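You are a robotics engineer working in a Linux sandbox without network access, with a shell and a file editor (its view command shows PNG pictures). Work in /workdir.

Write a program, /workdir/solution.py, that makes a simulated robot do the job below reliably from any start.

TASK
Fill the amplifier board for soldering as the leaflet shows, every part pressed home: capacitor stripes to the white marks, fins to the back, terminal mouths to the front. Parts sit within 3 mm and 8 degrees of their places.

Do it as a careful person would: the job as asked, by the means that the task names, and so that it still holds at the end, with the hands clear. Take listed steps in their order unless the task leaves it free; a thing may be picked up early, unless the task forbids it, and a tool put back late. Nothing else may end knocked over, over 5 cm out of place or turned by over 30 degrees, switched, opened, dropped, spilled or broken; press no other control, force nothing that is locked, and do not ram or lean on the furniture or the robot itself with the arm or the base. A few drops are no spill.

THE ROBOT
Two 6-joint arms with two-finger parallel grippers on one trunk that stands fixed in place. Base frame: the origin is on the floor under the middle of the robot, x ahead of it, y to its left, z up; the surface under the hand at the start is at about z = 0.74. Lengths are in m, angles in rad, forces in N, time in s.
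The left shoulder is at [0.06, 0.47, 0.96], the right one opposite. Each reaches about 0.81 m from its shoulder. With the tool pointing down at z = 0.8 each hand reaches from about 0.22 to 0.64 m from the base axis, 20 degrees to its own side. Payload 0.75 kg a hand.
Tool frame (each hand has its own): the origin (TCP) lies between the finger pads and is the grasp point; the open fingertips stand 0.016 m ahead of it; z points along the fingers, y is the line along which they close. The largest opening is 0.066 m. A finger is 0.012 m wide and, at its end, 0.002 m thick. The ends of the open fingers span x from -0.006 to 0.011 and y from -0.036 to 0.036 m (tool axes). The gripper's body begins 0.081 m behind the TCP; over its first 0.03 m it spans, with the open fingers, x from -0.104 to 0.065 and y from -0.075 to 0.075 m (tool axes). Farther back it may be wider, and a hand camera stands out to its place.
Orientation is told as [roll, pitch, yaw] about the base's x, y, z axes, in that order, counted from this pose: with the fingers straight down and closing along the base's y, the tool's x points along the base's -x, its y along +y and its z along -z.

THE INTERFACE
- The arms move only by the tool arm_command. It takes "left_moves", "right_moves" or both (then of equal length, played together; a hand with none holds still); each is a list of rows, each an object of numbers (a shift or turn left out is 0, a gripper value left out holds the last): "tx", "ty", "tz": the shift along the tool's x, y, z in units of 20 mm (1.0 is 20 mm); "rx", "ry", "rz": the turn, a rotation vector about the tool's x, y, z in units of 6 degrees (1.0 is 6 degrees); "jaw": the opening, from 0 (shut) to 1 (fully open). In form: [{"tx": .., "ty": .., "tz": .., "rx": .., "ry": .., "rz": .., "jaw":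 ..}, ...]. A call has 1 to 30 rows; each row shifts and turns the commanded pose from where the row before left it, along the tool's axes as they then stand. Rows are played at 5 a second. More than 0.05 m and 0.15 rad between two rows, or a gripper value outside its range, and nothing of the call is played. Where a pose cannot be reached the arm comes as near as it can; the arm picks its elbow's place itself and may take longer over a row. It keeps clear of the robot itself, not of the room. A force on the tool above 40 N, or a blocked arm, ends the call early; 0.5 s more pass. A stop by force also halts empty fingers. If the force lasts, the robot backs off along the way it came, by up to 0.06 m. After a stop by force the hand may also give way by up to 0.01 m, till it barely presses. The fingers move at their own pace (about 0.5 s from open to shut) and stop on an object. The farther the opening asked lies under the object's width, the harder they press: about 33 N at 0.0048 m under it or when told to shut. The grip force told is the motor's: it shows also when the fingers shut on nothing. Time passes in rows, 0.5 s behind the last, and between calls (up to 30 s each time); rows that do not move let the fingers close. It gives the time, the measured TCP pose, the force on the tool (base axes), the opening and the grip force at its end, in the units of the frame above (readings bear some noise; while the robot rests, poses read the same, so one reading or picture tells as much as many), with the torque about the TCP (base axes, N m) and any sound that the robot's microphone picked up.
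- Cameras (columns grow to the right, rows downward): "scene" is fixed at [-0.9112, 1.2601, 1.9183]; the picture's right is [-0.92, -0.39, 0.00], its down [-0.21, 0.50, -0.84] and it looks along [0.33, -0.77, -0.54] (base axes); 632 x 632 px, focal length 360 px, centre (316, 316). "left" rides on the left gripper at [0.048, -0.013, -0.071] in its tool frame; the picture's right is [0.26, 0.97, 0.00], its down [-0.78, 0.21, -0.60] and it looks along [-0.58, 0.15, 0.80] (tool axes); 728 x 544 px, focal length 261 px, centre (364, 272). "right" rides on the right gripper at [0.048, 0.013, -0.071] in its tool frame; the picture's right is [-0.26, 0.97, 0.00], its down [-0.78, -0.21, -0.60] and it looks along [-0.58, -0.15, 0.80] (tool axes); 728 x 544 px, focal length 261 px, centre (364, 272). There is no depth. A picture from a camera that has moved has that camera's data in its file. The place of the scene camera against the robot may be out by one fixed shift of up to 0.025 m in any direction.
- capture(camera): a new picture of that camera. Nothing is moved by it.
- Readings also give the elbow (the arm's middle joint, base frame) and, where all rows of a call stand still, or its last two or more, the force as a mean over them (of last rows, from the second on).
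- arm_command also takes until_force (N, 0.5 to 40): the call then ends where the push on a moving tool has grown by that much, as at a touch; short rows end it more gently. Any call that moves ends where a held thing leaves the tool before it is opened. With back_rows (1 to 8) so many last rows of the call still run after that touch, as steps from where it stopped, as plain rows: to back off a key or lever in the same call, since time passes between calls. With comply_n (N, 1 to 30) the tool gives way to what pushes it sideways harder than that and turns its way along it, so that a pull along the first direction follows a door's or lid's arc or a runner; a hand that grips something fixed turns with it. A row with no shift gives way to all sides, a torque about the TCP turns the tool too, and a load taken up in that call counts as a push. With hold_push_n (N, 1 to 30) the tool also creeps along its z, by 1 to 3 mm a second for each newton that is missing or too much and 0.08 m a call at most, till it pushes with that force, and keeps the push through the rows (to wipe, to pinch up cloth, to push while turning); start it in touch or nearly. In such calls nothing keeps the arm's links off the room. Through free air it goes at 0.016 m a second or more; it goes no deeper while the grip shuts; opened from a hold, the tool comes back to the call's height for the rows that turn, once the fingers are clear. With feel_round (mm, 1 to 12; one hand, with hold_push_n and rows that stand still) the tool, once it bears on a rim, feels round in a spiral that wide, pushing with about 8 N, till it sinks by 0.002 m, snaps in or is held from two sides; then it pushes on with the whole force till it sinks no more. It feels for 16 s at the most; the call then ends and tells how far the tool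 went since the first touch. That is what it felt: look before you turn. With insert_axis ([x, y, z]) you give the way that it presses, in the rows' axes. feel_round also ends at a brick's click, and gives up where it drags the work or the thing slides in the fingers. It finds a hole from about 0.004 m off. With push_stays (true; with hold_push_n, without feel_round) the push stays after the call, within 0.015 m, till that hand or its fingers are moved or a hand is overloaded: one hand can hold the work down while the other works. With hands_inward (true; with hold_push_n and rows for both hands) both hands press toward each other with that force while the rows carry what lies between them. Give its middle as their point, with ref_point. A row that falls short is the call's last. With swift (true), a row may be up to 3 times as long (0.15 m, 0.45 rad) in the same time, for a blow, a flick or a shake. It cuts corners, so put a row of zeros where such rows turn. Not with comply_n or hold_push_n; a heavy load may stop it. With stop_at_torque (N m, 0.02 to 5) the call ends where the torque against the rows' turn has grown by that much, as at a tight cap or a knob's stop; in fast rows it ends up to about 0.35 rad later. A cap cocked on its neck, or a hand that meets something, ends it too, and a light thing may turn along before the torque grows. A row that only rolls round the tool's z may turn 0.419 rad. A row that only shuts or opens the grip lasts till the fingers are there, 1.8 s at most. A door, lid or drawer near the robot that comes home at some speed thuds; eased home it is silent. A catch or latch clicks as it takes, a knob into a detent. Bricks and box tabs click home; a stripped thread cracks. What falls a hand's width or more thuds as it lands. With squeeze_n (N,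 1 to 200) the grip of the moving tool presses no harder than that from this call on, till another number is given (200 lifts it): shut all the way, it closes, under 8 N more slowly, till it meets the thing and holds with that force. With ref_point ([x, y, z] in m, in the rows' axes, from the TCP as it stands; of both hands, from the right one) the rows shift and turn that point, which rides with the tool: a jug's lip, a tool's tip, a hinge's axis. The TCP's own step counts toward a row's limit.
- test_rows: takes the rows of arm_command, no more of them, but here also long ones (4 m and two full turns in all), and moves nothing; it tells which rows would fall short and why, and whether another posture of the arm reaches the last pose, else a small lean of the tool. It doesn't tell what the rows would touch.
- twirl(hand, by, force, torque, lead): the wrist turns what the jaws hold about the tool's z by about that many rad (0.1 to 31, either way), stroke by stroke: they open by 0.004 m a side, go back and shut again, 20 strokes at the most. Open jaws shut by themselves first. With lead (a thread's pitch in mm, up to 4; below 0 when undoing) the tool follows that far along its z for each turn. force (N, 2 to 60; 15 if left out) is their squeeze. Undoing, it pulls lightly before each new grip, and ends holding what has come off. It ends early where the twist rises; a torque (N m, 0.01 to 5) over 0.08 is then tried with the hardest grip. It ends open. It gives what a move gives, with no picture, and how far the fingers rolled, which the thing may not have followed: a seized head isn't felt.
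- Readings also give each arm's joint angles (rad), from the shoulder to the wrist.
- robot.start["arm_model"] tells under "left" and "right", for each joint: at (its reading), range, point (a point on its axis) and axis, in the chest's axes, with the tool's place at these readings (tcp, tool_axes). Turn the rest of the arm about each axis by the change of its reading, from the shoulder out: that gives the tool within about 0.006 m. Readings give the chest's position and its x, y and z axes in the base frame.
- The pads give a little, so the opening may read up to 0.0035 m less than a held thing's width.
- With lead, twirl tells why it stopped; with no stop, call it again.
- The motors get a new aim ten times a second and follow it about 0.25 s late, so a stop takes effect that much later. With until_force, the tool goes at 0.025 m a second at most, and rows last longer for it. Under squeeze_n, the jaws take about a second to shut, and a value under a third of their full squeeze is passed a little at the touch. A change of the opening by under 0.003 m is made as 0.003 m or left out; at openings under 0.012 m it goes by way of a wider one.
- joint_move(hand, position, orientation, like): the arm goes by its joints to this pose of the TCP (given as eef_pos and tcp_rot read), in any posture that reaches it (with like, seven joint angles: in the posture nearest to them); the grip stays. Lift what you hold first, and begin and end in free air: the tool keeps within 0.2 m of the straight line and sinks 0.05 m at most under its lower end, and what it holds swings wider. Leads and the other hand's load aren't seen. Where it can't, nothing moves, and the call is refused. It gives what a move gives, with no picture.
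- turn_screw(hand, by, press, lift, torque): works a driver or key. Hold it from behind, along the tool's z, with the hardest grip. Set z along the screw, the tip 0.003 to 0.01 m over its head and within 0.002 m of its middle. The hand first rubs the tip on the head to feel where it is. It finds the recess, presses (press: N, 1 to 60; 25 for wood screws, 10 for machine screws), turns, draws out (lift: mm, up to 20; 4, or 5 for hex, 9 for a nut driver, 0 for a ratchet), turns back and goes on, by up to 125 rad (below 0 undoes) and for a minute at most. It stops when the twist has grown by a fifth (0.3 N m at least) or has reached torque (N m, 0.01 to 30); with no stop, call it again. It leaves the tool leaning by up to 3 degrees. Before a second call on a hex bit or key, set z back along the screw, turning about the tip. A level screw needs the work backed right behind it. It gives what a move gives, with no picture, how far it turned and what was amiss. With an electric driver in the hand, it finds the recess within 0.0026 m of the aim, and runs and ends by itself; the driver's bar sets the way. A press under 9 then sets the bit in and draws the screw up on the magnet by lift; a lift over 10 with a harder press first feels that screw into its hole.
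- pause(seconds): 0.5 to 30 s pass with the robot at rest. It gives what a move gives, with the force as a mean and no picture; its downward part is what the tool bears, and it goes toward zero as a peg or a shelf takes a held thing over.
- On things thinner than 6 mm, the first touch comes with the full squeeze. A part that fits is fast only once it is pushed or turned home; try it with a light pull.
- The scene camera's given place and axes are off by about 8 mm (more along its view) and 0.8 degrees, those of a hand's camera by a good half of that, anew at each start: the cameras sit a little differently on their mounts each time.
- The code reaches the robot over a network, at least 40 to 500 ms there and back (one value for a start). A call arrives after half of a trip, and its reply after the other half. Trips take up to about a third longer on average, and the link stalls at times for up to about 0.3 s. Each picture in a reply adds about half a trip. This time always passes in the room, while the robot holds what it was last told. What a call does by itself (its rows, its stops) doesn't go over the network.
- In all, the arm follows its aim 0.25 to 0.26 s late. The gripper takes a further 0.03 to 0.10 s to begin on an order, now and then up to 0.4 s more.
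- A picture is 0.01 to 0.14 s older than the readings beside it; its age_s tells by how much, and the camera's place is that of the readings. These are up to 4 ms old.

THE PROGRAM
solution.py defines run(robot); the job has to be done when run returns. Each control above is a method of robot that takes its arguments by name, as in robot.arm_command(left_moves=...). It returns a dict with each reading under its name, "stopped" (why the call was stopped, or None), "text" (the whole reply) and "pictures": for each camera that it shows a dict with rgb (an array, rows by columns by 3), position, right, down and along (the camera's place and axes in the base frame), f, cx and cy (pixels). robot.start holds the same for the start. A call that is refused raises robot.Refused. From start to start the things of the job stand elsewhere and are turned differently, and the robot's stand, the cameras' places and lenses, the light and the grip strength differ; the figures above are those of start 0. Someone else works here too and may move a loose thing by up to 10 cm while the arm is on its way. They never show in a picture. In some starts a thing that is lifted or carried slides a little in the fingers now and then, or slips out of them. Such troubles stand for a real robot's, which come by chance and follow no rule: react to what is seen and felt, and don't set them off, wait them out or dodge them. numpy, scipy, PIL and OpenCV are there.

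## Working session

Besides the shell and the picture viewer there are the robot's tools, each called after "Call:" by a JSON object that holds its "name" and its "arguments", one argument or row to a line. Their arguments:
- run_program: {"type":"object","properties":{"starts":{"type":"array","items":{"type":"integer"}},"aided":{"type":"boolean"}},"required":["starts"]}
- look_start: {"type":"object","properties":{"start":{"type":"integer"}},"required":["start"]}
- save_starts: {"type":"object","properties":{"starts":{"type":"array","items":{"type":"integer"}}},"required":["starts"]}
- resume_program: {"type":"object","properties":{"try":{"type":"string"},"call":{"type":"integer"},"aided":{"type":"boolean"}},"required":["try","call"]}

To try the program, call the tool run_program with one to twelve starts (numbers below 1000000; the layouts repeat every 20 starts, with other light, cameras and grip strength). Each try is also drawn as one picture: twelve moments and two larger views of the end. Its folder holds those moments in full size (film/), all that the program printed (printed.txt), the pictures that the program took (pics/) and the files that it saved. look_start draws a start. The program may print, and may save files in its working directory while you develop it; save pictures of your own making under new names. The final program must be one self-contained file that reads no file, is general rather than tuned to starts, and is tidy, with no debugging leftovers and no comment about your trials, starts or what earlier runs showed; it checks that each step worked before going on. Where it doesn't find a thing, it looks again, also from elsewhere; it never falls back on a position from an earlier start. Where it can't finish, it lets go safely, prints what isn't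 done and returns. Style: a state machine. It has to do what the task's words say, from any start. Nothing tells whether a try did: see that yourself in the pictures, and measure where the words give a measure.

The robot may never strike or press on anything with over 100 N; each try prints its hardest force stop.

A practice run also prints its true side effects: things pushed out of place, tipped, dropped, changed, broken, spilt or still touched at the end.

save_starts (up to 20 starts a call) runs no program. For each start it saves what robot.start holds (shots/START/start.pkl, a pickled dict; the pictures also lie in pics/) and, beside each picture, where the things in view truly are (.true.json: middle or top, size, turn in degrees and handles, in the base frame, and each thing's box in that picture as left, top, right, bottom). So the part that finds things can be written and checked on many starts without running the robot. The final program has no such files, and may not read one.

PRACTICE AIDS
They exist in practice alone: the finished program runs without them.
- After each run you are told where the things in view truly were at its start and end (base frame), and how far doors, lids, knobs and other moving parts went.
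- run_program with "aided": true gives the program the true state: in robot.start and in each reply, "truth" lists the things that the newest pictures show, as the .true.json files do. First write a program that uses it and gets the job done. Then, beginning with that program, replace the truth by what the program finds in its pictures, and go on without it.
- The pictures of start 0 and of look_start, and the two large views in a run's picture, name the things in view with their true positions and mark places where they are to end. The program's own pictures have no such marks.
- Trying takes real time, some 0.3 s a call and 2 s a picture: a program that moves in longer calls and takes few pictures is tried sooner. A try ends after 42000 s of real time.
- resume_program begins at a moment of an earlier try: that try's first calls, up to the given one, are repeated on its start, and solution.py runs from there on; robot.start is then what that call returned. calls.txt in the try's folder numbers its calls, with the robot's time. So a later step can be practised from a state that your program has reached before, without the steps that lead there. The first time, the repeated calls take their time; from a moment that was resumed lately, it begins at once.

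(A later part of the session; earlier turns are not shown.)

```bash
cd /workdir/dev && cat src/50_sight.py src/55_fallen.py
```

```text
# ---------------------------------------------------------------- seeing

READING_NOISE, FINGER_NOISE = spread(0.2 * MM, 0.8e-3), spread(0.3 * MM, 0.2 * DEG)
SEEN = 0.36     # the share of its edges that a part shows at least
FITS = 0.45     # and a fixture
LOST = 0.19     # a fixture that shows less isn't there
SURE = 10.0     # what has to speak for a part's way round
STANDING = spread(mm(0.6, 1.5, 0.3), np.array([0.7, 0.7, 2.5]) * DEG)     # how well the pose of a part in its slot is known
LEANING = spread(mm(0.6, 0.6, 1.2), 2 * DEG)                              # that of one in its holes
CLIPPED = spread(mm(0.3, 1.2, 2.0), np.array([5, 0.1, 1]) * DEG)          # and that of a fuse in its clips


def tints(rgb):
    """How clearly colours are the board's green, the tray's blue and the strips' pink, each from 0 to 1."""
    red, green, blue = np.moveaxis(rgb / (rgb.sum(-1, keepdims=True) + 30), -1, 0)
    excess = (green - np.maximum(red, blue) - 0.02, blue - np.maximum(red, green) - 0.02, np.minimum(red - green - 0.04, blue - green + 0.065))
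    return np.clip(np.array(excess) / 0.04, 0, 1)


def find_by_colour(view, shape):
    """The rough pose of a flat shape whose front faces the robot, or None where too little of it shows."""
    cell, half = 4 * MM, 120
    xs, ys = np.arange(0.15, 0.95, cell), np.arange(-0.75, 0.75, cell)
    plane = np.stack([*np.meshgrid(xs, ys, indexing="ij"), np.full((len(xs), len(ys)), shape.LEVEL)], -1)
    maps = (np.vstack([tints(view.colours(view.project(plane)[0])), np.ones((1, len(xs), len(ys)))]) * view.usable(plane)).astype(np.float32)
    model = np.zeros((4, 2 * half + 1, 2 * half + 1), np.float32)
    for tint, low, high, weight in shape.PATCHES:
        (x0, y0), (x1, y1) = np.rint(mm(low, high) / cell).astype(int) + half
        model[tint, x0:x1 + 1, y0:y1 + 1] = weight
    best, found = 0.08 * np.maximum(model, 0).sum(), None
    model[3] = -0.3 * np.maximum(model, 0).sum(0)       # what is in view and lacks its colour counts against a pose
    for yaw in range(-60, 61, 3):
        turn = cv2.getRotationMatrix2D((half, half), yaw, 1)
        score = sum(cv2.filter2D(seen, -1, cv2.warpAffine(wanted, turn, wanted.shape), borderType=cv2.BORDER_CONSTANT)
                    for seen, wanted in zip(maps, model) if wanted.any())
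        if score.max() > best:
            best, found = score.max(), pose(plane[np.unravel_index(score.argmax(), score.shape)], rot(yaw * DEG * EZ))
    return found


class Fixture:
    """The tray or the amplifier board: a rough pose, and a step from it that the calibration holds."""

    def __init__(self, shape, calibration, columns):
        self.shape, self.calibration, self.columns = shape, calibration, columns
        self.rough, self.lost = None, True

    @property
    def frame(self):
        return nudged(self.rough, self.calibration.state[self.columns])

    def doubt(self, shift, turn):
        """It may have slid by about this much."""
        self.calibration.doubt(self.columns.start, (shift, shift, 0, 0, 0, turn))

    def restart(self, rough):
        self.rough = rough
        self.calibration.state[self.columns.start + np.array([0, 1, 5])] = 0
        self.doubt(40 * MM, 6 * DEG)

    def seen_from(self, arm, joints):
        """Its pose in a camera's frame, and how the calibration's state moves it."""
        camera, slope = arm.camera_at(joints)
        slope = -slope
        slope[:, self.columns] = lever(camera[:3, 3] - self.frame[:3, 3])
        return inv(camera) @ self.frame, both(camera[:3, :3].T) @ slope


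class Part:
    """A part, with its pose relative to its holder: the tray, an arm or the board. facing is what speaks for its way round.

    It counts as fallen until it stands in a seat of the tray again.
    """

    def __init__(self, kind, holder, where, facing=0.0, fallen=False):
        self.kind, self.facing, self.fallen, self.failed_grips, self.set_downs = kind, facing, fallen, [], 0
        self.give(holder, where)

    def give(self, holder, where):
        self.holder, self.relative = holder, inv(holder.frame) @ where

    @property
    def where(self):
        return self.holder.frame @ self.relative

    @property
    def in_doubt(self):
        """Whether it has to be examined which way round it stands."""
        return self.facing < SURE and not self.fallen

    def top_over(self, point):
        """How far the part reaches over one of its own points."""
        return ((self.kind.skin - point) @ self.where[2, :3]).max()


class Scene:
    """What is known of the bench, and the looks that keep it up to date."""

    def __init__(self, robot):
        self.robot, self.calibration = robot, Calibration()
        self.arms = [Arm(robot, name, self.calibration) for name in ("left", "right")]
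        self.tray, self.board = Fixture(Tray, self.calibration, Calibration.TRAY), Fixture(Board, self.calibration, Calibration.BOARD)
        self.parts = []

    def fixtures(self):
        return [(fixture.frame, fixture.shape.solids) for fixture in (self.tray, self.board) if fixture.rough is not None]

    def bodies(self, without=None):
        return [(part.where, part.kind.solids) for part in self.parts if part is not without]

    def obstacles(self, without=None):
        around = [] if self.tray.rough is None else [(self.tray.frame, Tray.surroundings)]
        return self.bodies(without) + self.fixtures() + around

    def snapshot(self, arm, fingers=False):
        """Take a picture with this hand's camera and mask the fingers in it. The fingers can tell how the camera sits on the hand."""
        for _ in range(3):      # again while the arm is still coming to rest
            reply, before = self.robot.capture(camera=arm.name), arm.told
            picture = reply["pictures"][arm.name]
            arm.listen(reply)
            arm.refine(camera_pose(picture) @ inv(arm.told_mount))
            if np.linalg.norm(arm.told[:3, 3] - before[:3, 3]) < 1.5 * MM:
                break
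        view = View(picture, np.eye(4))
        self.calibration.doubt(arm.first, 2e-4 + 2e-3 * np.abs(arm.joints - arm.last_look))
        arm.last_look = arm.joints
        if fingers:
            self.sight(view, arm.seen_from_camera, FINGER_NOISE, Hand.outline(arm.gap), 40, 0.7, 12)
        mask = np.zeros(view.free.shape, np.uint8)
        for finger in Hand.fingers(arm.gap):
            pixels = view.project(apply(inv(arm.mount), finger))[0]
            cv2.fillConvexPoly(mask, cv2.convexHull(np.clip(pixels, -3000, 3000).astype(np.int32)), 1)
        view.free = cv2.dilate(mask, np.ones((7, 7), np.uint8)) == 0
        return view

    def sight(self, view, predict, noise, edges, fewest=100, needed=FITS, tries=1):
        """Fit a thing's edges, and learn from them if enough agree. Returns the share that does, nan where too few are in view."""
        def outline(view, step):
            rows = carried(step @ predicted, edges)
            return rows[view.usable(rows[:, 0:3])]

        view.camera = np.eye(4)
        predicted, slope = predict()
        covariance = 2 * self.calibration.expected(slope, 2 * noise)
        fit = fit_pose([view], outline, np.eye(4), covariance)
        for step in np.random.default_rng(0).multivariate_normal(np.zeros(6), covariance / 2, tries - 1):
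            if fit.agreement < needed + 0.1:
                fit = max(fit, fit_pose([view], outline, np.eye(4), covariance, start=nudged(np.eye(4), step)), key=lambda each: each.evidence)
        view.fits.append(fit)
        if fit.count < fewest:
            return np.nan
        if fit.agreement > needed:
            known = np.linalg.inv(covariance)
            self.calibration.learn(Sighting(predict, noise, fit.frame @ predicted, np.linalg.inv(fit.covariance) - known, known @ difference(fit.frame, np.eye(4))))
        return fit.agreement

    def sight_fixture(self, arm, view, fixture, needed=FITS):
        frame, eye = fixture.frame, (arm.tool @ arm.mount)[:3, 3]
        edges = fixture.shape.outline(apply(inv(frame), eye))
        edges = edges[np.linalg.norm(apply(frame, edges[:, 0:3]) - eye, axis=1) < 0.45]
        points = apply(frame, edges[:, 0:3])
        edges = edges[unhidden(eye, points, self.fixtures(), -0.2 * MM) & unhidden(eye, points, self.bodies(), 0.7 * MM)]
        agreement = self.sight(view, partial(fixture.seen_from, arm, arm.joints), READING_NOISE, edges, needed=needed)
        view.camera = arm.tool @ arm.mount
        return agreement

    def look(self, arm, fingers=False):
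        """Take a picture and learn from the fixtures in it. Returns the view."""
        view = self.snapshot(arm, fingers)
        at_strips = abs(apply(inv(self.tray.frame), arm.tool[:3, 3])[1]) > 0.16
        near, far = (self.tray, self.board) if at_strips else (self.board, self.tray)
        self.sight_fixture(arm, view, far)
        agreement = self.sight_fixture(arm, view, near)
        if agreement < FITS:        # it may have slid
            covariance = self.calibration.covariance.copy()
            near.doubt(6 * MM, 2 * DEG)
            if not self.sight_fixture(arm, view, near, FITS + 0.12) > FITS + 0.12:
                self.calibration.covariance, near.lost = covariance, agreement < LOST
        return view

    def survey(self, arm):
        """Find both fixtures by their colours from high up. Returns whether their edges confirm it."""
        view, calibration = self.snapshot(arm, fingers=True), self.calibration
        for fixture in (self.tray, self.board):
            view.camera = arm.tool @ arm.mount
            rough = find_by_colour(view, fixture.shape)
            if rough is None:
                return False
            if fixture.rough is None or fixture.lost and calibration.first_sightings is None:
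                fixture.restart(rough)
            seen, turn = inv(view.camera) @ rough, both(view.camera[:3, :3].T)
            doubt = turn @ spread(10 * MM, np.array([4, 4, 2.5]) * DEG) @ turn.T
            doubt[:3, :3] += np.outer(seen[:3, 3], seen[:3, 3]) * 0.08 ** 2
            doubt = lever(-seen[:3, 3]) @ doubt @ lever(-seen[:3, 3]).T
            calibration.learn(Sighting(partial(fixture.seen_from, arm, arm.joints), READING_NOISE, seen, np.linalg.inv(doubt)))
            fixture.lost = not self.sight_fixture(arm, view, fixture) > FITS
        return not (self.tray.lost or self.board.lost)

    def outline_of(self, kind, others):
        def outline(view, frame):
            eye = view.camera[:3, 3]
            edges = carried(frame, kind.outline(apply(inv(frame), eye)))
            edges = edges[view.usable(edges[:, 0:3])]
            return edges[unhidden(eye, edges[:, 0:3], others, -0.5 * MM)]

        return outline

    def around(self, frame, without=None):
        return [body for body in self.bodies(without) if np.linalg.norm(body[0][:3, 3] - frame[:3, 3]) < 0.09] + self.fixtures()

    def fit_part(self, views, kind, prior, covariance, without=None, alike=False):
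        """Fit a part's pose; the covariance is in the part's own axes. Views that show it alike count as one."""
        turn, noise = both(prior[:3, :3]), 0.6 * np.sqrt(len(views) if alike else 1)
        return fit_pose(views, self.outline_of(kind, self.around(prior, without)), prior, turn @ covariance @ turn.T, noise)

    def fit_either_way(self, views, kind, prior, covariance, without=None, facing=0.0):
        """Fit a part as it is thought to stand and turned half round. Returns the likelier fit and what speaks for its way round."""
        fit = self.fit_part(views, kind, prior, covariance, without)
        if not kind.polar:
            return fit, SURE
        turned = self.fit_part(views, kind, prior @ HALF_TURN, covariance, without)
        if kind is TERMINAL:
            facing += sum(self.mouths(view, fit.frame, without) - self.mouths(view, turned.frame, without) for view in views)
        else:
            facing += fit.evidence - turned.evidence
        return fit if facing >= 0 else turned, min(abs(facing), 3 * SURE)

    def mouths(self, view, frame, without):
        """What speaks for a terminal block's mouths lying on this front: they are much darker than the wall over them."""
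        grid = mm(*((-6.4, y + across, up) for y in (-5, 5) for across in (-1.5, 0, 1.5) for up in (-1.5, 0, 1.5)))
        points, eye = apply(frame, np.array([grid + 6 * MM * EZ, grid + 14 * MM * EZ])), view.camera[:3, 3]
        in_view = view.usable(points).all() and unhidden(eye, points[0], self.around(frame, without), 0.5 * MM).all()
        if not in_view or unit(points[0, 0] - eye) @ frame[:3, 0] < 0.33:
            return 0.0
        mouth, wall = np.median(view.colours(view.project(points)[0])[..., 2], axis=1)
        return float(np.clip(60 * (0.67 - mouth / max(wall, 1)), -15, 15))

    @staticmethod
    def bare(views, kind, frame):
        """Whether the views show a strip's pink where this part would be."""
        points = apply(frame, kind.core)
        samples = [(view.colours(view.project(points)[0]), view.rgb[::8, ::8, 0]) for view in views if view.usable(points).all()]
        shares = [np.mean(tints(rgb)[PINK] * (rgb[:, 0] > 0.55 * np.percentile(red, 95))) for rgb, red in samples]
        return bool(shares) and np.mean(shares) > 0.5

    @staticmethod
    def nearest_views(views, frame):
        """The three views that show a place best."""
        views = (view for view in views if view.usable(apply(frame, Box((-8, -15, 0), (8, 15, 25)).corners)).mean() > 0.7)
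        return sorted(views, key=lambda view: np.linalg.norm(view.camera[:3, 3] - frame[:3, 3] - mm(-70, 0, 90)))[:3]

    def scan(self, views, seat, kinds):
        """The likeliest part within 8 mm of a seat, along its slot, as kind, fit and facing; None where there is none."""
        frame = self.tray.frame @ pose(seat)
        views = self.nearest_views(views, frame)
        steps = np.outer(np.arange(-8, 8.1, 0.5) * MM, np.r_[frame[:3, 1], 0, 0, 0])
        guesses = []
        for kind in kinds:
            for start in (frame, frame @ HALF_TURN)[:1 + (kind is TRANSISTOR)]:
                outlines = [(view, self.outline_of(kind, [])(view, start)) for view in views[:2]]
                score = sum(Profiles(view, edges, frame[:3, 3], 24).score(steps, 1.0) for view, edges in outlines if len(edges) > 3)
                start = nudged(start, steps[np.argmax(score)])
                if views and not self.bare(views, kind, start):
                    guesses.append((np.max(score), kind, start))
        guesses.sort(key=lambda guess: -guess[0])
        found = [(kind, *self.fit_either_way(views, kind, start, STANDING)) for _, kind, start in guesses[:3]]
        found = [(kind, fit, facing) for kind, fit, facing in found if fit.evidence > 0 and not self.bare(views, kind, fit.frame)]
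        return max(found, key=lambda each: each[1].evidence, default=None)

    def find_parts(self, views, side):
        """What the views seem to show on this side of the tray."""
        found = [self.scan(views, mm(x, y, Tray.CRADLE_SEAT), [FUSE]) for x, y in Tray.CRADLES if y * side > 0]
        found += [self.scan(views, mm(x, side * y, Tray.TOP), PINNED) for x in Tray.ROWS for y in np.arange(Tray.SLOT[0] + 11, Tray.SLOT[1], 14)]
        return list(filter(None, found))

    def lacking(self, kind):
        return sum(place[0] is kind for step in LEAFLET for place in step) - sum(part.kind is kind for part in self.parts)

    def take_stock(self, found):
        """Add the parts that aren't known yet; one that the leaflet doesn't ask for has to show more clearly."""
        for kind, fit, facing in sorted(found, key=lambda each: -each[1].evidence):
            clear = fit.agreement > (SEEN if self.lacking(kind) > 0 else SEEN + 0.2)
            if clear and clearance(apply(fit.frame, kind.skin), self.bodies()) > 0:
                self.parts.append(Part(kind, self.tray, fit.frame, facing))

    def spot(self, views, part, doubt=STANDING):
        """Look for a part where it is thought to stand, and note how it does. Returns whether it is there."""
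        for doubt, needed in ((doubt, SEEN), (6 * STANDING, SEEN), (spread(2.5 * MM, 6 * DEG), SEEN + 0.12)):
            fit, facing = self.fit_either_way(views, part.kind, part.where, doubt, part, np.inf if part.fallen else part.facing)
            if fit.agreement > needed and not self.bare(views, part.kind, fit.frame):
                part.give(part.holder, fit.frame)
                part.facing = facing
                return True
        return False


# ---------------------------------------------------------------- finding a part that has fallen

WOOD, UNKNOWN = 3, 4        # with the three tints: the surfaces that a pixel may show


def paint(image, view, points, value):
    """Fill the hull of some points."""
    pixels, depth = view.project(points)
    if (depth > 0.01).sum() > 2:
        cv2.fillConvexPoly(image, cv2.convexHull(np.rint(pixels[depth > 0.01]).astype(np.int32)), value)


def backdrop(scene, view):
    """Which surface each pixel ought to show, and where that bears white print."""
    tray, board = scene.tray.frame, scene.board.frame
    surfaces, printed = np.full(view.free.shape, UNKNOWN, np.uint8), np.zeros(view.free.shape, np.uint8)
    for frame, boxes, surface in ((tray, [Tray.apron], WOOD), (tray, [Tray.plate], UNKNOWN), (tray, [Tray.face], BLUE), (tray, Tray.strips, PINK),
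                                  (tray, Tray.slots + Tray.blocks, UNKNOWN), (board, Board.solids, UNKNOWN),
                                  (board, [Board.face], GREEN), (board, Board.holder[1:] + Board.clips, UNKNOWN)):
        for box in boxes:
            paint(surfaces, view, apply(frame, np.linspace(box.corners[:, None], box.corners, 12).reshape(-1, 3)), surface)
    for part in scene.parts:
        paint(surfaces, view, apply(part.where, part.kind.skin[part.kind.skin[:, 2] >= 0]), UNKNOWN)
    for fixture in (scene.tray, scene.board):
        for points in fixture.shape.prints:
            paint(printed, view, apply(fixture.frame, points), 1)
    near = np.ones((5, 5), np.uint8)
    surfaces[~view.free | (cv2.morphologyEx(surfaces, cv2.MORPH_GRADIENT, near) > 0)] = UNKNOWN
    return surfaces, cv2.dilate(printed, near) > 0


def strangeness(scene, view):
    """For each pixel: 1 where it lacks the colour of the surface that it ought to show, -1 where it has it, 0 where that can't be told."""
    (surfaces, printed), result = backdrop(scene, view), np.zeros(view.free.shape, np.float32)
    levels = np.log(cv2.GaussianBlur(view.rgb, (3, 3), 0) + 8)
    hues, lights = levels @ np.array([(1, -0.5), (0, 1), (-1, -0.5)], np.float32), levels.mean(2)
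    for surface, tolerance, gloss in ((GREEN, 0.25, 0.45), (BLUE, 0.2, 0.05), (PINK, 0.15, 0.35), (WOOD, 0.3, 0.3)):
        pixels = surfaces == surface
        if pixels.sum() > 300:
            hue, light = hues[pixels], lights[pixels] - np.median(lights[pixels])
            usual = np.median(hue, axis=0)
            share = np.clip(hue @ usual / (usual @ usual + 1e-6), 1 - gloss * (light > -0.2), 1 + gloss)
            away = np.hypot(np.linalg.norm(hue - np.outer(share, usual), axis=1), 0.12 * light)
            result[pixels] = np.clip(3 * (away / tolerance - 1), -1, ~(printed[pixels] & (light > 0.25)))
    return result


def filled(scene, views, points):
    """How well the views agree that something strange is at these points, from -1 to 1."""
    screens = [(scene.tray.frame, [Tray.plate] + Tray.strips), (scene.board.frame, [Board.plate])]
    votes = np.zeros((len(views), len(points)), np.float32)
    for view, vote in zip(views, votes):
        seen = view.usable(points)
        seen[seen] = unhidden(view.camera[:3, 3], points[seen], screens, 0)
        vote[seen] = ndimage.map_coordinates(strangeness(scene, view), view.project(points[seen])[0].T[::-1], order=0)
    votes = np.minimum(votes, 2 * votes)
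    share = votes.sum(0) / (np.abs(votes).sum(0) + 1.5)
    for frame, solids in scene.obstacles():
        local = apply(inv(frame), points)
        share[np.any([solid.distance(local) < -0.5 * MM for solid in solids], axis=0)] = -1.5
    return share


def lattice(*ranges):
    return np.stack(np.meshgrid(*(np.arange(*each) * MM for each in ranges), indexing="ij"), -1)


def suspects(scene, views, least):
    """The few points at which the space is at least so strange, the strangest first."""
    grid = lattice((-285, 175, 5), (-480, 481, 5), (-7, 60, 5))
    points, found = apply(scene.tray.frame, grid.reshape(-1, 3)), []
    score = ndimage.gaussian_filter(np.maximum(filled(scene, views, points), 0).reshape(grid.shape[:3]) ** 3, 1.0).ravel()
    while score.max() > least and len(found) < 3:
        found.append(points[score.argmax()])
        score[np.linalg.norm(points - found[-1], axis=1) < 40 * MM] = 0
    return found


def rough_poses(scene, views, kind, point):
    """Different poses near a point in which a part fills the strange space, the best first."""
    grid, random, count = point + lattice(*[(-42, 42.1, 1.5)] * 3), np.random.default_rng(0), 400
    points = grid.reshape(-1, 3)
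    field = ndimage.gaussian_filter(filled(scene, views, points).reshape(grid.shape[:3]), 0.8)
    places, turns = point + random.normal(0, 5 * MM, (count, 3)), Rotation.random(count, random_state=0).as_matrix()
    merits = np.full(count, -np.inf)
    for scale in np.geomspace(1, 0.1, 80):
        moved = places + random.normal(0, 4 * MM * scale, (count, 3))
        turned = Rotation.from_rotvec(random.normal(0, 20 * DEG * scale, (count, 3))).as_matrix() @ turns
        cells = ((kind.flesh - kind.middle) @ turned.transpose(0, 2, 1) + (moved - points[0])[:, None]) / (1.5 * MM)
        merit = ndimage.map_coordinates(field, cells.transpose(2, 0, 1), order=1, cval=-1).mean(1)
        better = merit > merits
        places[better], turns[better], merits[better] = moved[better], turned[better], merit[better]
    poses = []
    for i in np.argsort(-merits):
        frame = pose(places[i], turns[i]) @ pose(-kind.middle)
        if merits[i] > max(0.7 * merits.max(), 0) and all(np.trace(frame[:3, :3].T @ other[:3, :3]) < 1 + 2 * np.cos(30 * DEG) for other in poses):
            poses.append(frame)
    return poses[:24]


def pins_seen(scene, views, kind, frame):
    """What speaks for a part's pins being where they are in this pose."""
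    def outline(view, frame):
        edges = scene.outline_of(kind, scene.around(frame))(view, frame)
        return edges[apply(inv(frame), edges[:, 0:3])[:, 2] < -1 * MM]

    return fit_pose(views, outline, frame, spread(0.3 * MM, 0.5 * DEG)).evidence


def find_fallen(scene, views, kind, point):
    """The pose of a part that lies any way up near a point; None where there is none."""
    fits = [scene.fit_part(views, kind, frame, spread(1.5 * MM, 7 * DEG)) for frame in rough_poses(scene, views, kind, point)]
    best = max(fits, key=lambda fit: fit.evidence, default=None)
    if best and kind is not FUSE:       # its marks and its pins tell the turns apart in which it looks much the same
        turns = (rot(roll * DEG * EZ) @ rot(flip * DEG * EX) for roll in range(0, 360, 30 if kind.round else 180) for flip in (0, 180))
        doubt = spread(0.7 * MM, np.array([3, 3, 12 if kind.round else 3]) * DEG)
        fits = [scene.fit_part(views, kind, best.frame @ pose(kind.middle, turn) @ pose(-kind.middle), doubt) for turn in turns]
        best = max(fits, key=lambda fit: fit.evidence + 3 * pins_seen(scene, views, kind, fit.frame))
    if best is None or best.agreement < SEEN:
        return None
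    roll = np.arctan2(best.frame[2, 0], best.frame[2, 2]) * (kind is FUSE)        # any side of a fuse can be its top
    return best.frame @ pose(kind.middle, rot(roll * EY)) @ pose(-kind.middle)
```

```bash
cd /workdir/dev && cat src/60_grips.py; cat dbg.py hook.py
```

```text
# ---------------------------------------------------------------- choosing grips

PLAY_ROUND_PART = 8 * MM    # how much wider than the part the fingers open
PRESS_SPARE = 0.075         # what the shoulder's aim needs beyond its place to press a part home


def hand_axes(heading, lean):
    """The tool's axes with the fingers leaning toward a heading; in degrees."""
    return rot(heading * DEG * EZ) @ rot(-lean * DEG * EY) @ DOWN


def clearance(points, bodies, enough=0.02):
    """How near the points come to the bodies."""
    least = enough
    for frame, solids in bodies:
        local = apply(inv(frame), points)
        if np.abs(local).max(1).min() > max(solid.reach for solid in solids) + enough:
            continue
        for solid in solids:
            near = local[local[:, 2] < solid.height + least]
            if len(near):
                least = min(least, solid.distance(near).min())
    return least


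class Grip:
    """A way to hold a part, or to stand on it with the fingertips: the tool's pose in the part's frame, and the opening before and after."""

    def __init__(self, tool, width, cost=0.0, firmness=0, opening=None):
        self.tool, self.width, self.cost, self.firmness = tool, width, cost, firmness
        self.opening = max(width + PLAY_ROUND_PART, 14 * MM) if opening is None else opening
        self.lean = np.degrees(np.arcsin(-tool[2, 0]))

    def is_like(self, other):
        step = difference(self.tool, other.tool)
        return self.width == other.width and np.linalg.norm(step[:3]) < 3.5 * MM and np.linalg.norm(step[3:]) < 11 * DEG


def pad_places(kind, heading, lean):
    """Where the pads may lie on a part, in mm from the middle of a hold."""
    if kind is FUSE:        # so that the leaning fingers stand midway between the clips
        return [rot(heading * DEG * EZ) @ (0.13 * lean + 0.2, 0, 4.7 + 0.06 * abs(lean))]
    over_corners = heading % 90 != 0 and not kind.round
    return [height * EZ for height in np.arange(9, kind.height / MM - (11 if over_corners else 3), 4)]


@lru_cache(maxsize=None)
def upright_grips(kind):
    """All grips from above, the best first: those that lean little and hold low."""
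    grips = [Grip(pose((np.r_[middle, 0] + pad) * MM, hand_axes(heading + turn, lean)) @ pose(-Hand.PAD), width * MM,
                  cost + abs(lean) + 0.8 * max(pad[2] - 9, 0) + 3 * (lean < 0), firmness)
             for heading, middle, width, cost, firmness in kind.holds for turn in (0, 180) for lean in range(-30, 61, 3)
             for pad in pad_places(kind, heading + turn, lean)]
    return sorted(grips, key=lambda grip: grip.cost)


def fallen_grips(kind, up):
    """The grips from above on a part that lies with this direction of its own up, the best first: by its sides, or else by its ends."""
    low, high = kind.skin.min(0), kind.skin.max(0)
    heights = [kind.middle[2]] if kind is FUSE else np.linspace(7 * MM, kind.height - 5 * MM, 3)
    holds = [(rot(heading * DEG * EZ), mm(*middle, 0) + height * EZ, width * MM, min(cost, 15)) for heading, middle, width, cost, _ in kind.holds
             for height in heights if kind.round or heading % 90 == 0]
    holds.append((np.eye(3), kind.middle, high[1] - low[1], 15) if kind is FUSE else (rot(90 * DEG * EX), (low + high) / 2 * EZ, high[2] - low[2], 45))
    grips = []
    for (across, pad, width, cost), turn, lean in product(holds, (0, 180), range(-180, 180, 6)):
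        axes = across @ hand_axes(turn, lean)
        slant, skew = np.arccos(np.clip(-up @ axes[:, 2], -1, 1)) / DEG, np.arcsin(min(abs(up @ axes[:, 1]), 1)) / DEG
        if slant < 65 and skew < 40:
            grips += [Grip(pose(pad + lift * MM * up, axes) @ pose(-Hand.PAD), width, cost + 0.2 * slant + 0.7 * skew + 4 * lift, opening=width + 6 * MM)
                      for lift in (0, 2, 4)]
    return sorted(grips, key=lambda grip: grip.cost)


def straddle(kind, heading):
    """How far the fingers can open with both tips still well on a part's top."""
    for gap in mm(14, 9, 4.5):
        tips = kind.top - 3 * MM * EZ + np.outer((-1, 1), (gap / 2 + 1 * MM) * rot(heading * DEG * EZ) @ EY)
        if (np.min([solid.distance(tips) for solid in kind.solids], axis=0) < -2.6 * MM).all():
            return gap
    return 0.0


@lru_cache(maxsize=None)
def pushes(kind):
    """All ways to set the fingertips on a part, the best first: far apart along its row of pins, so that it stays level."""
    grips = [Grip(pose(kind.top, hand_axes(heading, lean)) @ pose(-Hand.TIP), gap, lean + 15 * abs(np.sin(heading * DEG)) + 2 * (14 - gap / MM), opening=gap)
             for heading in range(0, 360, 15) for gap in [straddle(kind, heading)] for lean in range(0, 61, 3)]
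    return sorted(grips, key=lambda grip: grip.cost)


class Place:
    """A place on the board: its seats, which are one or both ways round, the part that stands in it, and whether that is home."""

    def __init__(self, kind, x, y):
        seat = pose(mm(x, y, 0) + FUSE_SEAT * (kind is FUSE))
        self.kind, self.seats = kind, [seat] if kind.polar else [seat, seat @ HALF_TURN]
        self.part, self.home, self.failures, self.pushes = None, False, 0, 0

    def seat_for(self, relative):
        """The seat that a part with this pose on the board is turned toward."""
        return max(self.seats, key=lambda seat: seat[:3, 0] @ relative[:3, 0])

    def height_of(self, relative):
        """How high a part with this pose on the board stands over its seat; infinite where its feet are beside it or it leans far."""
        miss = apply(inv(self.seat_for(relative)) @ relative, self.kind.feet) - self.kind.feet
        return miss[:, 2].max() if np.abs(miss[:, :2]).max() < 3 * MM and relative[2, 2] > np.cos(16 * DEG) else np.inf


class Errand:
    """One carry: an arm takes a part with a grip and sets it on a seat of the tray or the board."""

    def __init__(self, part, arm, grip, fixture, seat):
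        self.part, self.arm, self.grip, self.fixture, self.seat = part, arm, grip, fixture, seat
        self.landings = 0

    @property
    def goal(self):
        return self.fixture.frame @ self.seat


class Planner:
    """Finds the arm and the grip with which a part can be taken where it is and set down where it is wanted."""
    NEEDED, WANTED = 1.7 * MM, 4 * MM      # room round the hand
    DETOUR = 25                            # the cost of setting a part down on the way

    def __init__(self, scene, part):
        self.scene, self.part = scene, part
        self.obstacles = scene.obstacles(part)

    def hover(self, grip):
        """How far over a grip the hand moves freely, with the fingers well over the part."""
        return max(40 * MM, self.part.top_over(apply(grip.tool, Hand.PAD)) + 20 * MM)

    def room(self, arm, grip, frame, opening=None, spare=None):
        """The room round the hand when it has this grip on the part in this pose; none where the arm can't get there."""
        tool = frame @ grip.tool
        if tool[2, 2] > -0.35 or arm.posture(tool, spare) is None or arm.posture(raised(tool, self.hover(grip))) is None:
            return -np.inf
        return clearance(apply(tool, Hand.points(arm.mount, opening or grip.opening, grip.width)), self.obstacles, self.WANTED)

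    def cost(self, arm, grip, frame, spare=0.03):
        room = self.room(arm, grip, frame, spare=spare)
        if room < self.NEEDED:
            return np.inf
        joints = arm.posture(frame @ grip.tool)
        return 5 * (self.WANTED - room) / MM + 70 * max(0.85 - joints[2], 0) + 0.5 * abs(joints[5])

    def widest_opening(self, arm, grip):
        wider = (min(grip.opening + more, Hand.OPENING) for more in mm(8, 4))
        return next((opening for opening in wider if self.room(arm, grip, self.part.where, opening) >= self.WANTED), grip.opening)

    def options(self, grips, frames, spare=0.03):
        """The ways to hold the part in one of these poses, the cheapest first, as (cost, arm, grip, number of the pose)."""
        found, cheapest = [], np.inf
        for grip in grips:
            if grip.cost > cheapest + 55:
                break
            for arm in self.scene.arms:
                for number, frame in enumerate(frames):
                    found.append((grip.cost + self.cost(arm, grip, frame, spare), arm, grip, number))
                    cheapest = min(cheapest, found[-1][0])
        return sorted((option for option in found if option[0] < np.inf), key=lambda option: option[0])

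    def distrust(self, grip):
        """What a grip costs more because grips like it have failed."""
        return 8 * sum(map(grip.is_like, self.part.failed_grips))

    def cheapest(self, options, frame, bound=np.inf):
        """The cheapest of the options that suit another pose as well, with its cost in all."""
        found = None
        for option in options:
            cost, arm, grip, _ = option
            if cost >= bound:
                break
            cost += self.cost(arm, grip, frame)
            if cost < bound:
                cost += self.distrust(grip)
            if cost < bound:
                found, bound = option, cost
        return found, bound

    def free(self, seats):
        """Those of the tray's seats that have room for the part."""
        tray, others = self.scene.tray.frame, self.scene.bodies(self.part)
        return [seat for seat in seats if clearance(apply(tray @ seat, self.part.kind.skin), others) > 12 * MM]

    def free_seats(self):
        kind = self.part.kind
        spots = [mm(x, y, Tray.CRADLE_SEAT) for x, y in Tray.CRADLES] if kind is FUSE else Tray.spots
        seats = [pose(spot) @ turn for spot in spots for turn in (np.eye(4), HALF_TURN)]
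        return self.free(seats + [pose(mm(Tray.LEDGE, y, 0)) for y in (0, -40, 40) if kind is TRANSISTOR])

    def free_beds(self, grip):
        """The poses in which the part can be laid on a strip with this grip, first those in the middle row. A slot keeps a round part from rolling."""
        kind = self.part.kind
        notch, headings = (10 * DEG, (-90, 90)) if kind.round else (90 * DEG, (-90, 90, 0, 180))
        roll = notch * np.rint(np.arctan2(grip.tool[1, 2], grip.tool[0, 2]) / notch)
        lying = pose(axes=rot(90 * DEG * EY) @ rot(-roll * EZ)) @ pose(-kind.middle)
        lying = raised(lying, -apply(lying, kind.skin)[:, 2].min())
        spots = [] if kind is FUSE else sorted(Tray.spots, key=lambda spot: 3 * abs(spot[0]) - abs(spot[1]))
        return self.free([pose(spot, rot(heading * DEG * EZ)) @ lying for spot in spots for heading in headings])

    def puts(self, place):
        """The options at a place. Where the hand leans back, its camera sees only the part's top and not how the part hangs."""
        kind = self.part.kind
        grips = [Grip(grip.tool, grip.width, grip.cost + 2.5 * max(9 - grip.lean, 0) * (kind is not FUSE), grip.firmness) for grip in upright_grips(kind)
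                 if grip.lean > -4 or kind is not FUSE]
        return self.options(sorted(grips, key=lambda grip: grip.cost), [self.scene.board.frame @ seat for seat in place.seats], PRESS_SPARE)

    def route(self, place, puts):
        """The first errand on the way to a place on the board: straight there, or to a seat on the tray for a better grip."""
        part, tray = self.part, self.scene.tray
        put, bound = self.cheapest(puts, part.where)
        errand = put and Errand(part, put[1], put[2], self.scene.board, place.seats[put[3]])
        bound -= self.DETOUR * (1 + 2 * part.set_downs)
        takes = self.options(upright_grips(part.kind), [part.where]) if puts and bound > puts[0][0] else []
        for stop in self.free_seats() if takes else ():
            put, second = self.cheapest(puts, tray.frame @ stop, bound - takes[0][0] / 2)
            take, first = self.cheapest(takes, tray.frame @ stop, 2 * (bound - second)) if put else (None, None)
            if take:
                errand, bound = Errand(part, take[1], take[2], tray, stop), first / 2 + second
        return errand

    def way_back(self, arm, grip):
        """The errand that sets the held part on the tray again; None where no seat suits its grip."""
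        tray = self.scene.tray

        def merit(seat):
            frame = tray.frame @ seat
            return self.room(arm, grip, frame) + 3 * MM * (self.cost(arm, grip, frame) < np.inf) - 0.02 * np.linalg.norm((frame - self.part.where)[:3, 3])

        for seats in (self.free_seats(), self.free_beds(grip)):
            seats = [seat for seat in seats if self.room(arm, grip, tray.frame @ seat) > -2.5 * MM]
            if seats:
                return Errand(self.part, arm, grip, tray, max(seats, key=merit))
        return None


class Rescuer(Planner):
    """Plans for a fallen part. Where the hand can't turn it upright at once, it is first laid in a bed from which it can."""
    NEEDED = 0.1 * MM

    def __init__(self, scene, part):
        super().__init__(scene, part)
        self.shadow = [(scene.board.frame, [Board.shadow])]      # nothing can be lifted from there
        self.obstacles += self.shadow

    def plan(self):
        part = self.part
        if part.set_downs > 6 or clearance(apply(part.where, part.kind.skin), self.shadow) < -2 * MM:
            return None
        return self.righting(part.where, 60) or self.bedding() or self.righting(part.where, np.inf)

    def righting(self, frame, bound):
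        """The cheapest errand under a bound that takes the part in this pose and stands it in a seat, or None."""
        errand, tray = None, self.scene.tray
        takes = self.options([grip for grip in fallen_grips(self.part.kind, frame[2, :3]) if grip.tool[2, 2] < -0.45], [frame])
        for seat in self.free_seats():
            take, bound = self.cheapest(takes, tray.frame @ seat, bound)
            errand = Errand(self.part, take[1], take[2], tray, seat) if take else errand
        return errand

    def bedding(self):
        part, tray = self.part, self.scene.tray
        takes = self.options([grip for grip in fallen_grips(part.kind, part.where[2, :3]) if abs(grip.tool[2, 2]) < 0.82], [part.where])
        for _, arm, grip, _ in sorted(takes, key=lambda take: take[0] + self.distrust(take[2]))[:60:6]:
            for bed in self.free_beds(grip):
                if self.cost(arm, grip, tray.frame @ bed) < 30 and self.righting(tray.frame @ bed, 45):
                    return Errand(part, arm, grip, tray, bed)
        return None


def next_errand(scene, places, parts):
    """Pair parts of one kind with places so that the grips are good, and plan for the first place. None where there is no way."""
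    if not parts:
        return None
    planners = [Planner(scene, part) for part in parts]
    puts = [planners[0].puts(place) for place in places]
    costs = np.empty((len(places), len(parts)))
    for (i, j), _ in np.ndenumerate(costs):
        distance = np.linalg.norm((scene.board.frame @ places[i].seats[0] - parts[j].where)[:3, 3])
        costs[i, j] = min(planners[j].cheapest(puts[i], parts[j].where)[1], 150) + 200 * distance ** 2 - 1000 * (distance < 10 * MM)
    costs[0] -= 1000        # the first place gets a part even where there are too few
    partner = linear_sum_assignment(costs)[1][0]
    routes = (planners[j].route(places[0], puts[0]) for j in sorted(range(len(parts)), key=lambda j: j != partner))
    return next(filter(None, routes), None)


# ---- development hooks
import pickle, time, os
np.set_printoptions(precision=1,suppress=True,linewidth=200)
class D: views=[]; calls=[]; truth=None; n=0; job=None; state=''; t0=time.time(); log=open('log.txt','w'); fits=[]
def say(*a): print(*a,file=D.log,flush=True)
class Rec:
    def __init__(s,robot): s.r=robot; s.start=robot.start; s.Refused=robot.Refused
    def __getattr__(s,k):
        def f(**kw):
            rep=getattr(s.r,k)(**kw); D.n+=1
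            if rep.get('truth'): D.truth=rep['truth']
            extra=[l for l in rep['text'].split('\n') if 'out of reach' in l or not l.startswith(('left','right','chest','t:','taken','stops so far'))]
            if extra and extra!=['heard: snap']: say('     !',D.n,extra)
            D.calls.append((k,kw,{a:b for a,b in rep.items() if a not in('pictures','truth','text')}))
            return rep
        return f
def gdesc(T):
    R=T[:3,:3]; return 'hd %.0f ln %.0f h %.0f'%(np.degrees(np.arctan2(-R[0,1],R[1,1])),np.degrees(np.arcsin(R[2,0]*-1)),apply(T,Hand.PAD)[2]*1e3)
def wd(T): R=T[:3,:3]; return 'h%.0f l%.0f s%.0f'%(np.degrees(np.arctan2(-R[0,1],R[1,1])),np.degrees(np.arcsin(-R[2,0])),np.degrees(np.arcsin(R[2,1])))
_ff=find_fallen
def find_fallen(scene,views,kind,point):
    F=_ff(scene,views,kind,point); T=inv(scene.tray.frame)
    say('   find',kind.name,apply(T,point)*1e3,'v%d-%d'%(len(D.views)-len(views),len(D.views)-1),None if F is None else (apply(T@F,kind.middle)*1e3,round(np.degrees(np.arccos(F[2,2]))),max(D.fits)),truth(Part(kind,scene.tray,pose(point))))
    return F
def truth(part):
    c=apply(part.where,mm(0,0,10)); T=[t for t in (D.truth or []) if part.kind.name.split()[-1] in t['name'] and (part.kind.name.split()[-1]!='capacitor' or part.kind.name in t['name'])]
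    if not T: return ''
    t=min(T,key=lambda t:np.linalg.norm(t['centre']-c)); return t['centre'][:2],t['yaw'],t['tilt'],t['foot_top_z'][0]
def wrap(cls,name):
    def deco(g):
        f=getattr(cls,name); setattr(cls,name,lambda s,*a,**k:g(f,s,*a,**k))
    return deco
for _st in State:
    if _st is State.DONE: continue
    def _g(f,s,_n=_st.name):
        D.state=_n; D.job=s; n=D.n
        try: r=f(s)
        except Trouble as t: say('  TROUBLE',_n,t,'call',D.n); raise
        if _n=='CHOOSE' and r is State.APPROACH:
            e=s.errand; say('%s %s %s %s %s -> %s call %d t %.0f'%(e.part.kind.name,s.place.seats[0][:2,3]*1e3,e.part.relative[:2,3]*1e3,e.arm.name,'FALLEN '+wd(e.part.where@e.grip.tool)+' / '+wd(e.goal@e.grip.tool)+' bed'*int(e.seat[2,2]<.5) if e.part.fallen else gdesc(e.grip.tool),'board' if e.fixture is s.scene.board else e.seat[:2,3]*1e3,D.n,time.time()-D.t0))
        if _n=='STOCK': say('stock',len(s.scene.parts),D.n,round(time.time()-D.t0),' '.join('%s%.0f,%.0f%s'%(p.kind.name[:4],*(p.relative[:2,3]*1e3),'f'*int(p.relative[0,0]<0)) for p in s.scene.parts if p.holder is s.scene.tray))
        if _n in('SEARCH','PUSH','INSPECT','EXAMINE','RECOVER','LAY_DOWN'): say('  ',_n,'->',r.name,D.n,'home',sum(p.home for p in s.places))
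        if _n in('RELEASE','STOCK','FINISH','RECOVER','SEARCH'): save()
        if _n=='CHOOSE' and D.n>globals().get('CUT',1900): say('CUT'); return State.FINISH
        if _n=='PRESS' and r is State.RELEASE and not s.place.home: say('   released unsnapped')
        if _n=='RELEASE' and globals().get('LIMIT') and sum(p.home for p in s.places)>=LIMIT: return State.FINISH
        return r
    wrap(Job,_st.name.lower())(_g)
def save(): pickle.dump((D.views,D.calls),open('x.pkl','wb'))
def snap_parts(sc): return [(p.kind.name,p.where,isinstance(p.holder,Arm)) for p in sc.parts]
@wrap(Scene,'look')
def _(f,s,arm,fingers=False):
    c=inv(s.board.frame)@arm.tool; v=f(s,arm,fingers); D.moved=(apply(inv(s.board.frame)@arm.tool,Hand.PAD)-apply(c,Hand.PAD))*1e3; D.fits=[]
    D.look='v%d %s mv %.1f'%(len(D.views),'/'.join('%.2f'%x.agreement for x in v.fits),np.linalg.norm(D.moved))
    D.views.append(dict(tag=D.state,camera=v.camera,gap=arm.gap,tool=arm.tool,f=v.f,hand=arm.name,truth=D.truth,n=D.n,board=s.board.frame,tray=s.tray.frame,parts=snap_parts(s),mount=arm.mount))
    if D.state in('SURVEY','STOCK') and (np.linalg.norm(D.moved)>3 or v.fits[-1].agreement<.5): say('   ',D.look,D.moved)
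    return v
@wrap(Scene,'fit_part')
def _(f,s,*a,**k):
    r=f(s,*a,**k); D.fits.append('%.2f'%r.agreement); return r
def _seen(name):
    def g(f,s,*a,**k):
        part=a[0] if name=='spot' else s.held; F=part.relative
        try: return f(s,*a,**k)
        finally:
            d=difference(part.relative,F); D.views[-1]['parts']=snap_parts(s.scene)
            say('   %-5s'%D.state[:5].lower(),D.look,'fit','/'.join(D.fits),d[:3]*1e3,d[3:]/DEG,'gap %.1f'%(s.arm.gap*1e3),truth(part))
    wrap(Worker,name)(g)
_seen('spot'); _seen('check_held')
@wrap(Worker,'land')
def _(f,s,tool,point,height,leeway):
    n=D.n; go=s.go; ms=[]
    def g(goal,stride=20*MM,learn=True):
        go(goal,stride,learn)
        if stride==4*MM: ms.append('%.1f'%(np.hypot(*s.miss(tool,point)[:2])*1e3))
    s.go=g
    try: f(s,tool,point,height,leeway)
    finally: del s.go; say('     land',s.miss(tool,point)*1e3,'calls',D.n-n,'/'.join(ms))
@wrap(Worker,'sink')
def _(f,s,goal):
    r=f(s,goal); say('     sink',s.miss(goal@inv(s.held.relative),Hand.PAD)*1e3); return r
@wrap(Worker,'pressing')
def _(f,s,tool,point,forces,drag,feet=None):
    ahead=unit(np.cross(tool[:3,1],EZ)); B=np.array([ahead,np.cross(EZ,ahead),EZ]); out=[]
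    try:
        for force,h in f(s,tool,point,forces,drag,feet):
            out.append('%d:%.1f,%.1f,%.1f(%d)%s'%(force,*(B@s.miss(tool,point)*1e3),s.arm.force[2],'S'*s.arm.snapped())); yield force,h
    finally: say('     %s'%('inse' if feet is not None else 'push '+gdesc(D.job.errand.grip.tool)),*out)
def run(robot):
    try: Job(Rec(robot)).run()
    finally: save(); print('calls',D.n,'time',round(time.time()-D.t0))
@wrap(Worker,'slide')
def _(f,s,way,bearing):
    a=apply(s.arm.tool,Hand.PAD); n=D.n; f(s,way,bearing); b=apply(s.arm.tool,Hand.PAD)-a; say('     slide %.1f of %.1f dz %.1f in %d'%(b@unit(way)*1e3,way[1]*1e3,b[2]*1e3,D.n-n),'S'*s.arm.snapped())
LIMIT=2; CUT=500
@wrap(Job,'landing')
def _(f,s):
    if s.place is s.places[0] and s.place.pushes==0:
        sg=1 if int(round(s.scene.robot.start['left_eef_pos'][0]*1e4))%2 else -1
        return pose(mm(0,1.7*sg,0))@s.errand.goal
    return f(s)
@wrap(Job,'slide_fuse')
def _(f,s):
    if s.place is s.places[0] and s.place.pushes==0: return s.landing(),np.zeros(3)
    return f(s)
@wrap(Worker,'press')
def _(f,s,goal,forces,drag,done):
    if D.job.place is D.job.places[0] and D.job.place.pushes==0: f(s,goal,forces[:1],drag,done); return True
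    return f(s,goal,forces,drag,done)
@wrap(Job,'choose')
def _(f,s):
    return State.FINISH if all(p.home or p.failures>=8 for p in s.places[:2]) else f(s)
```

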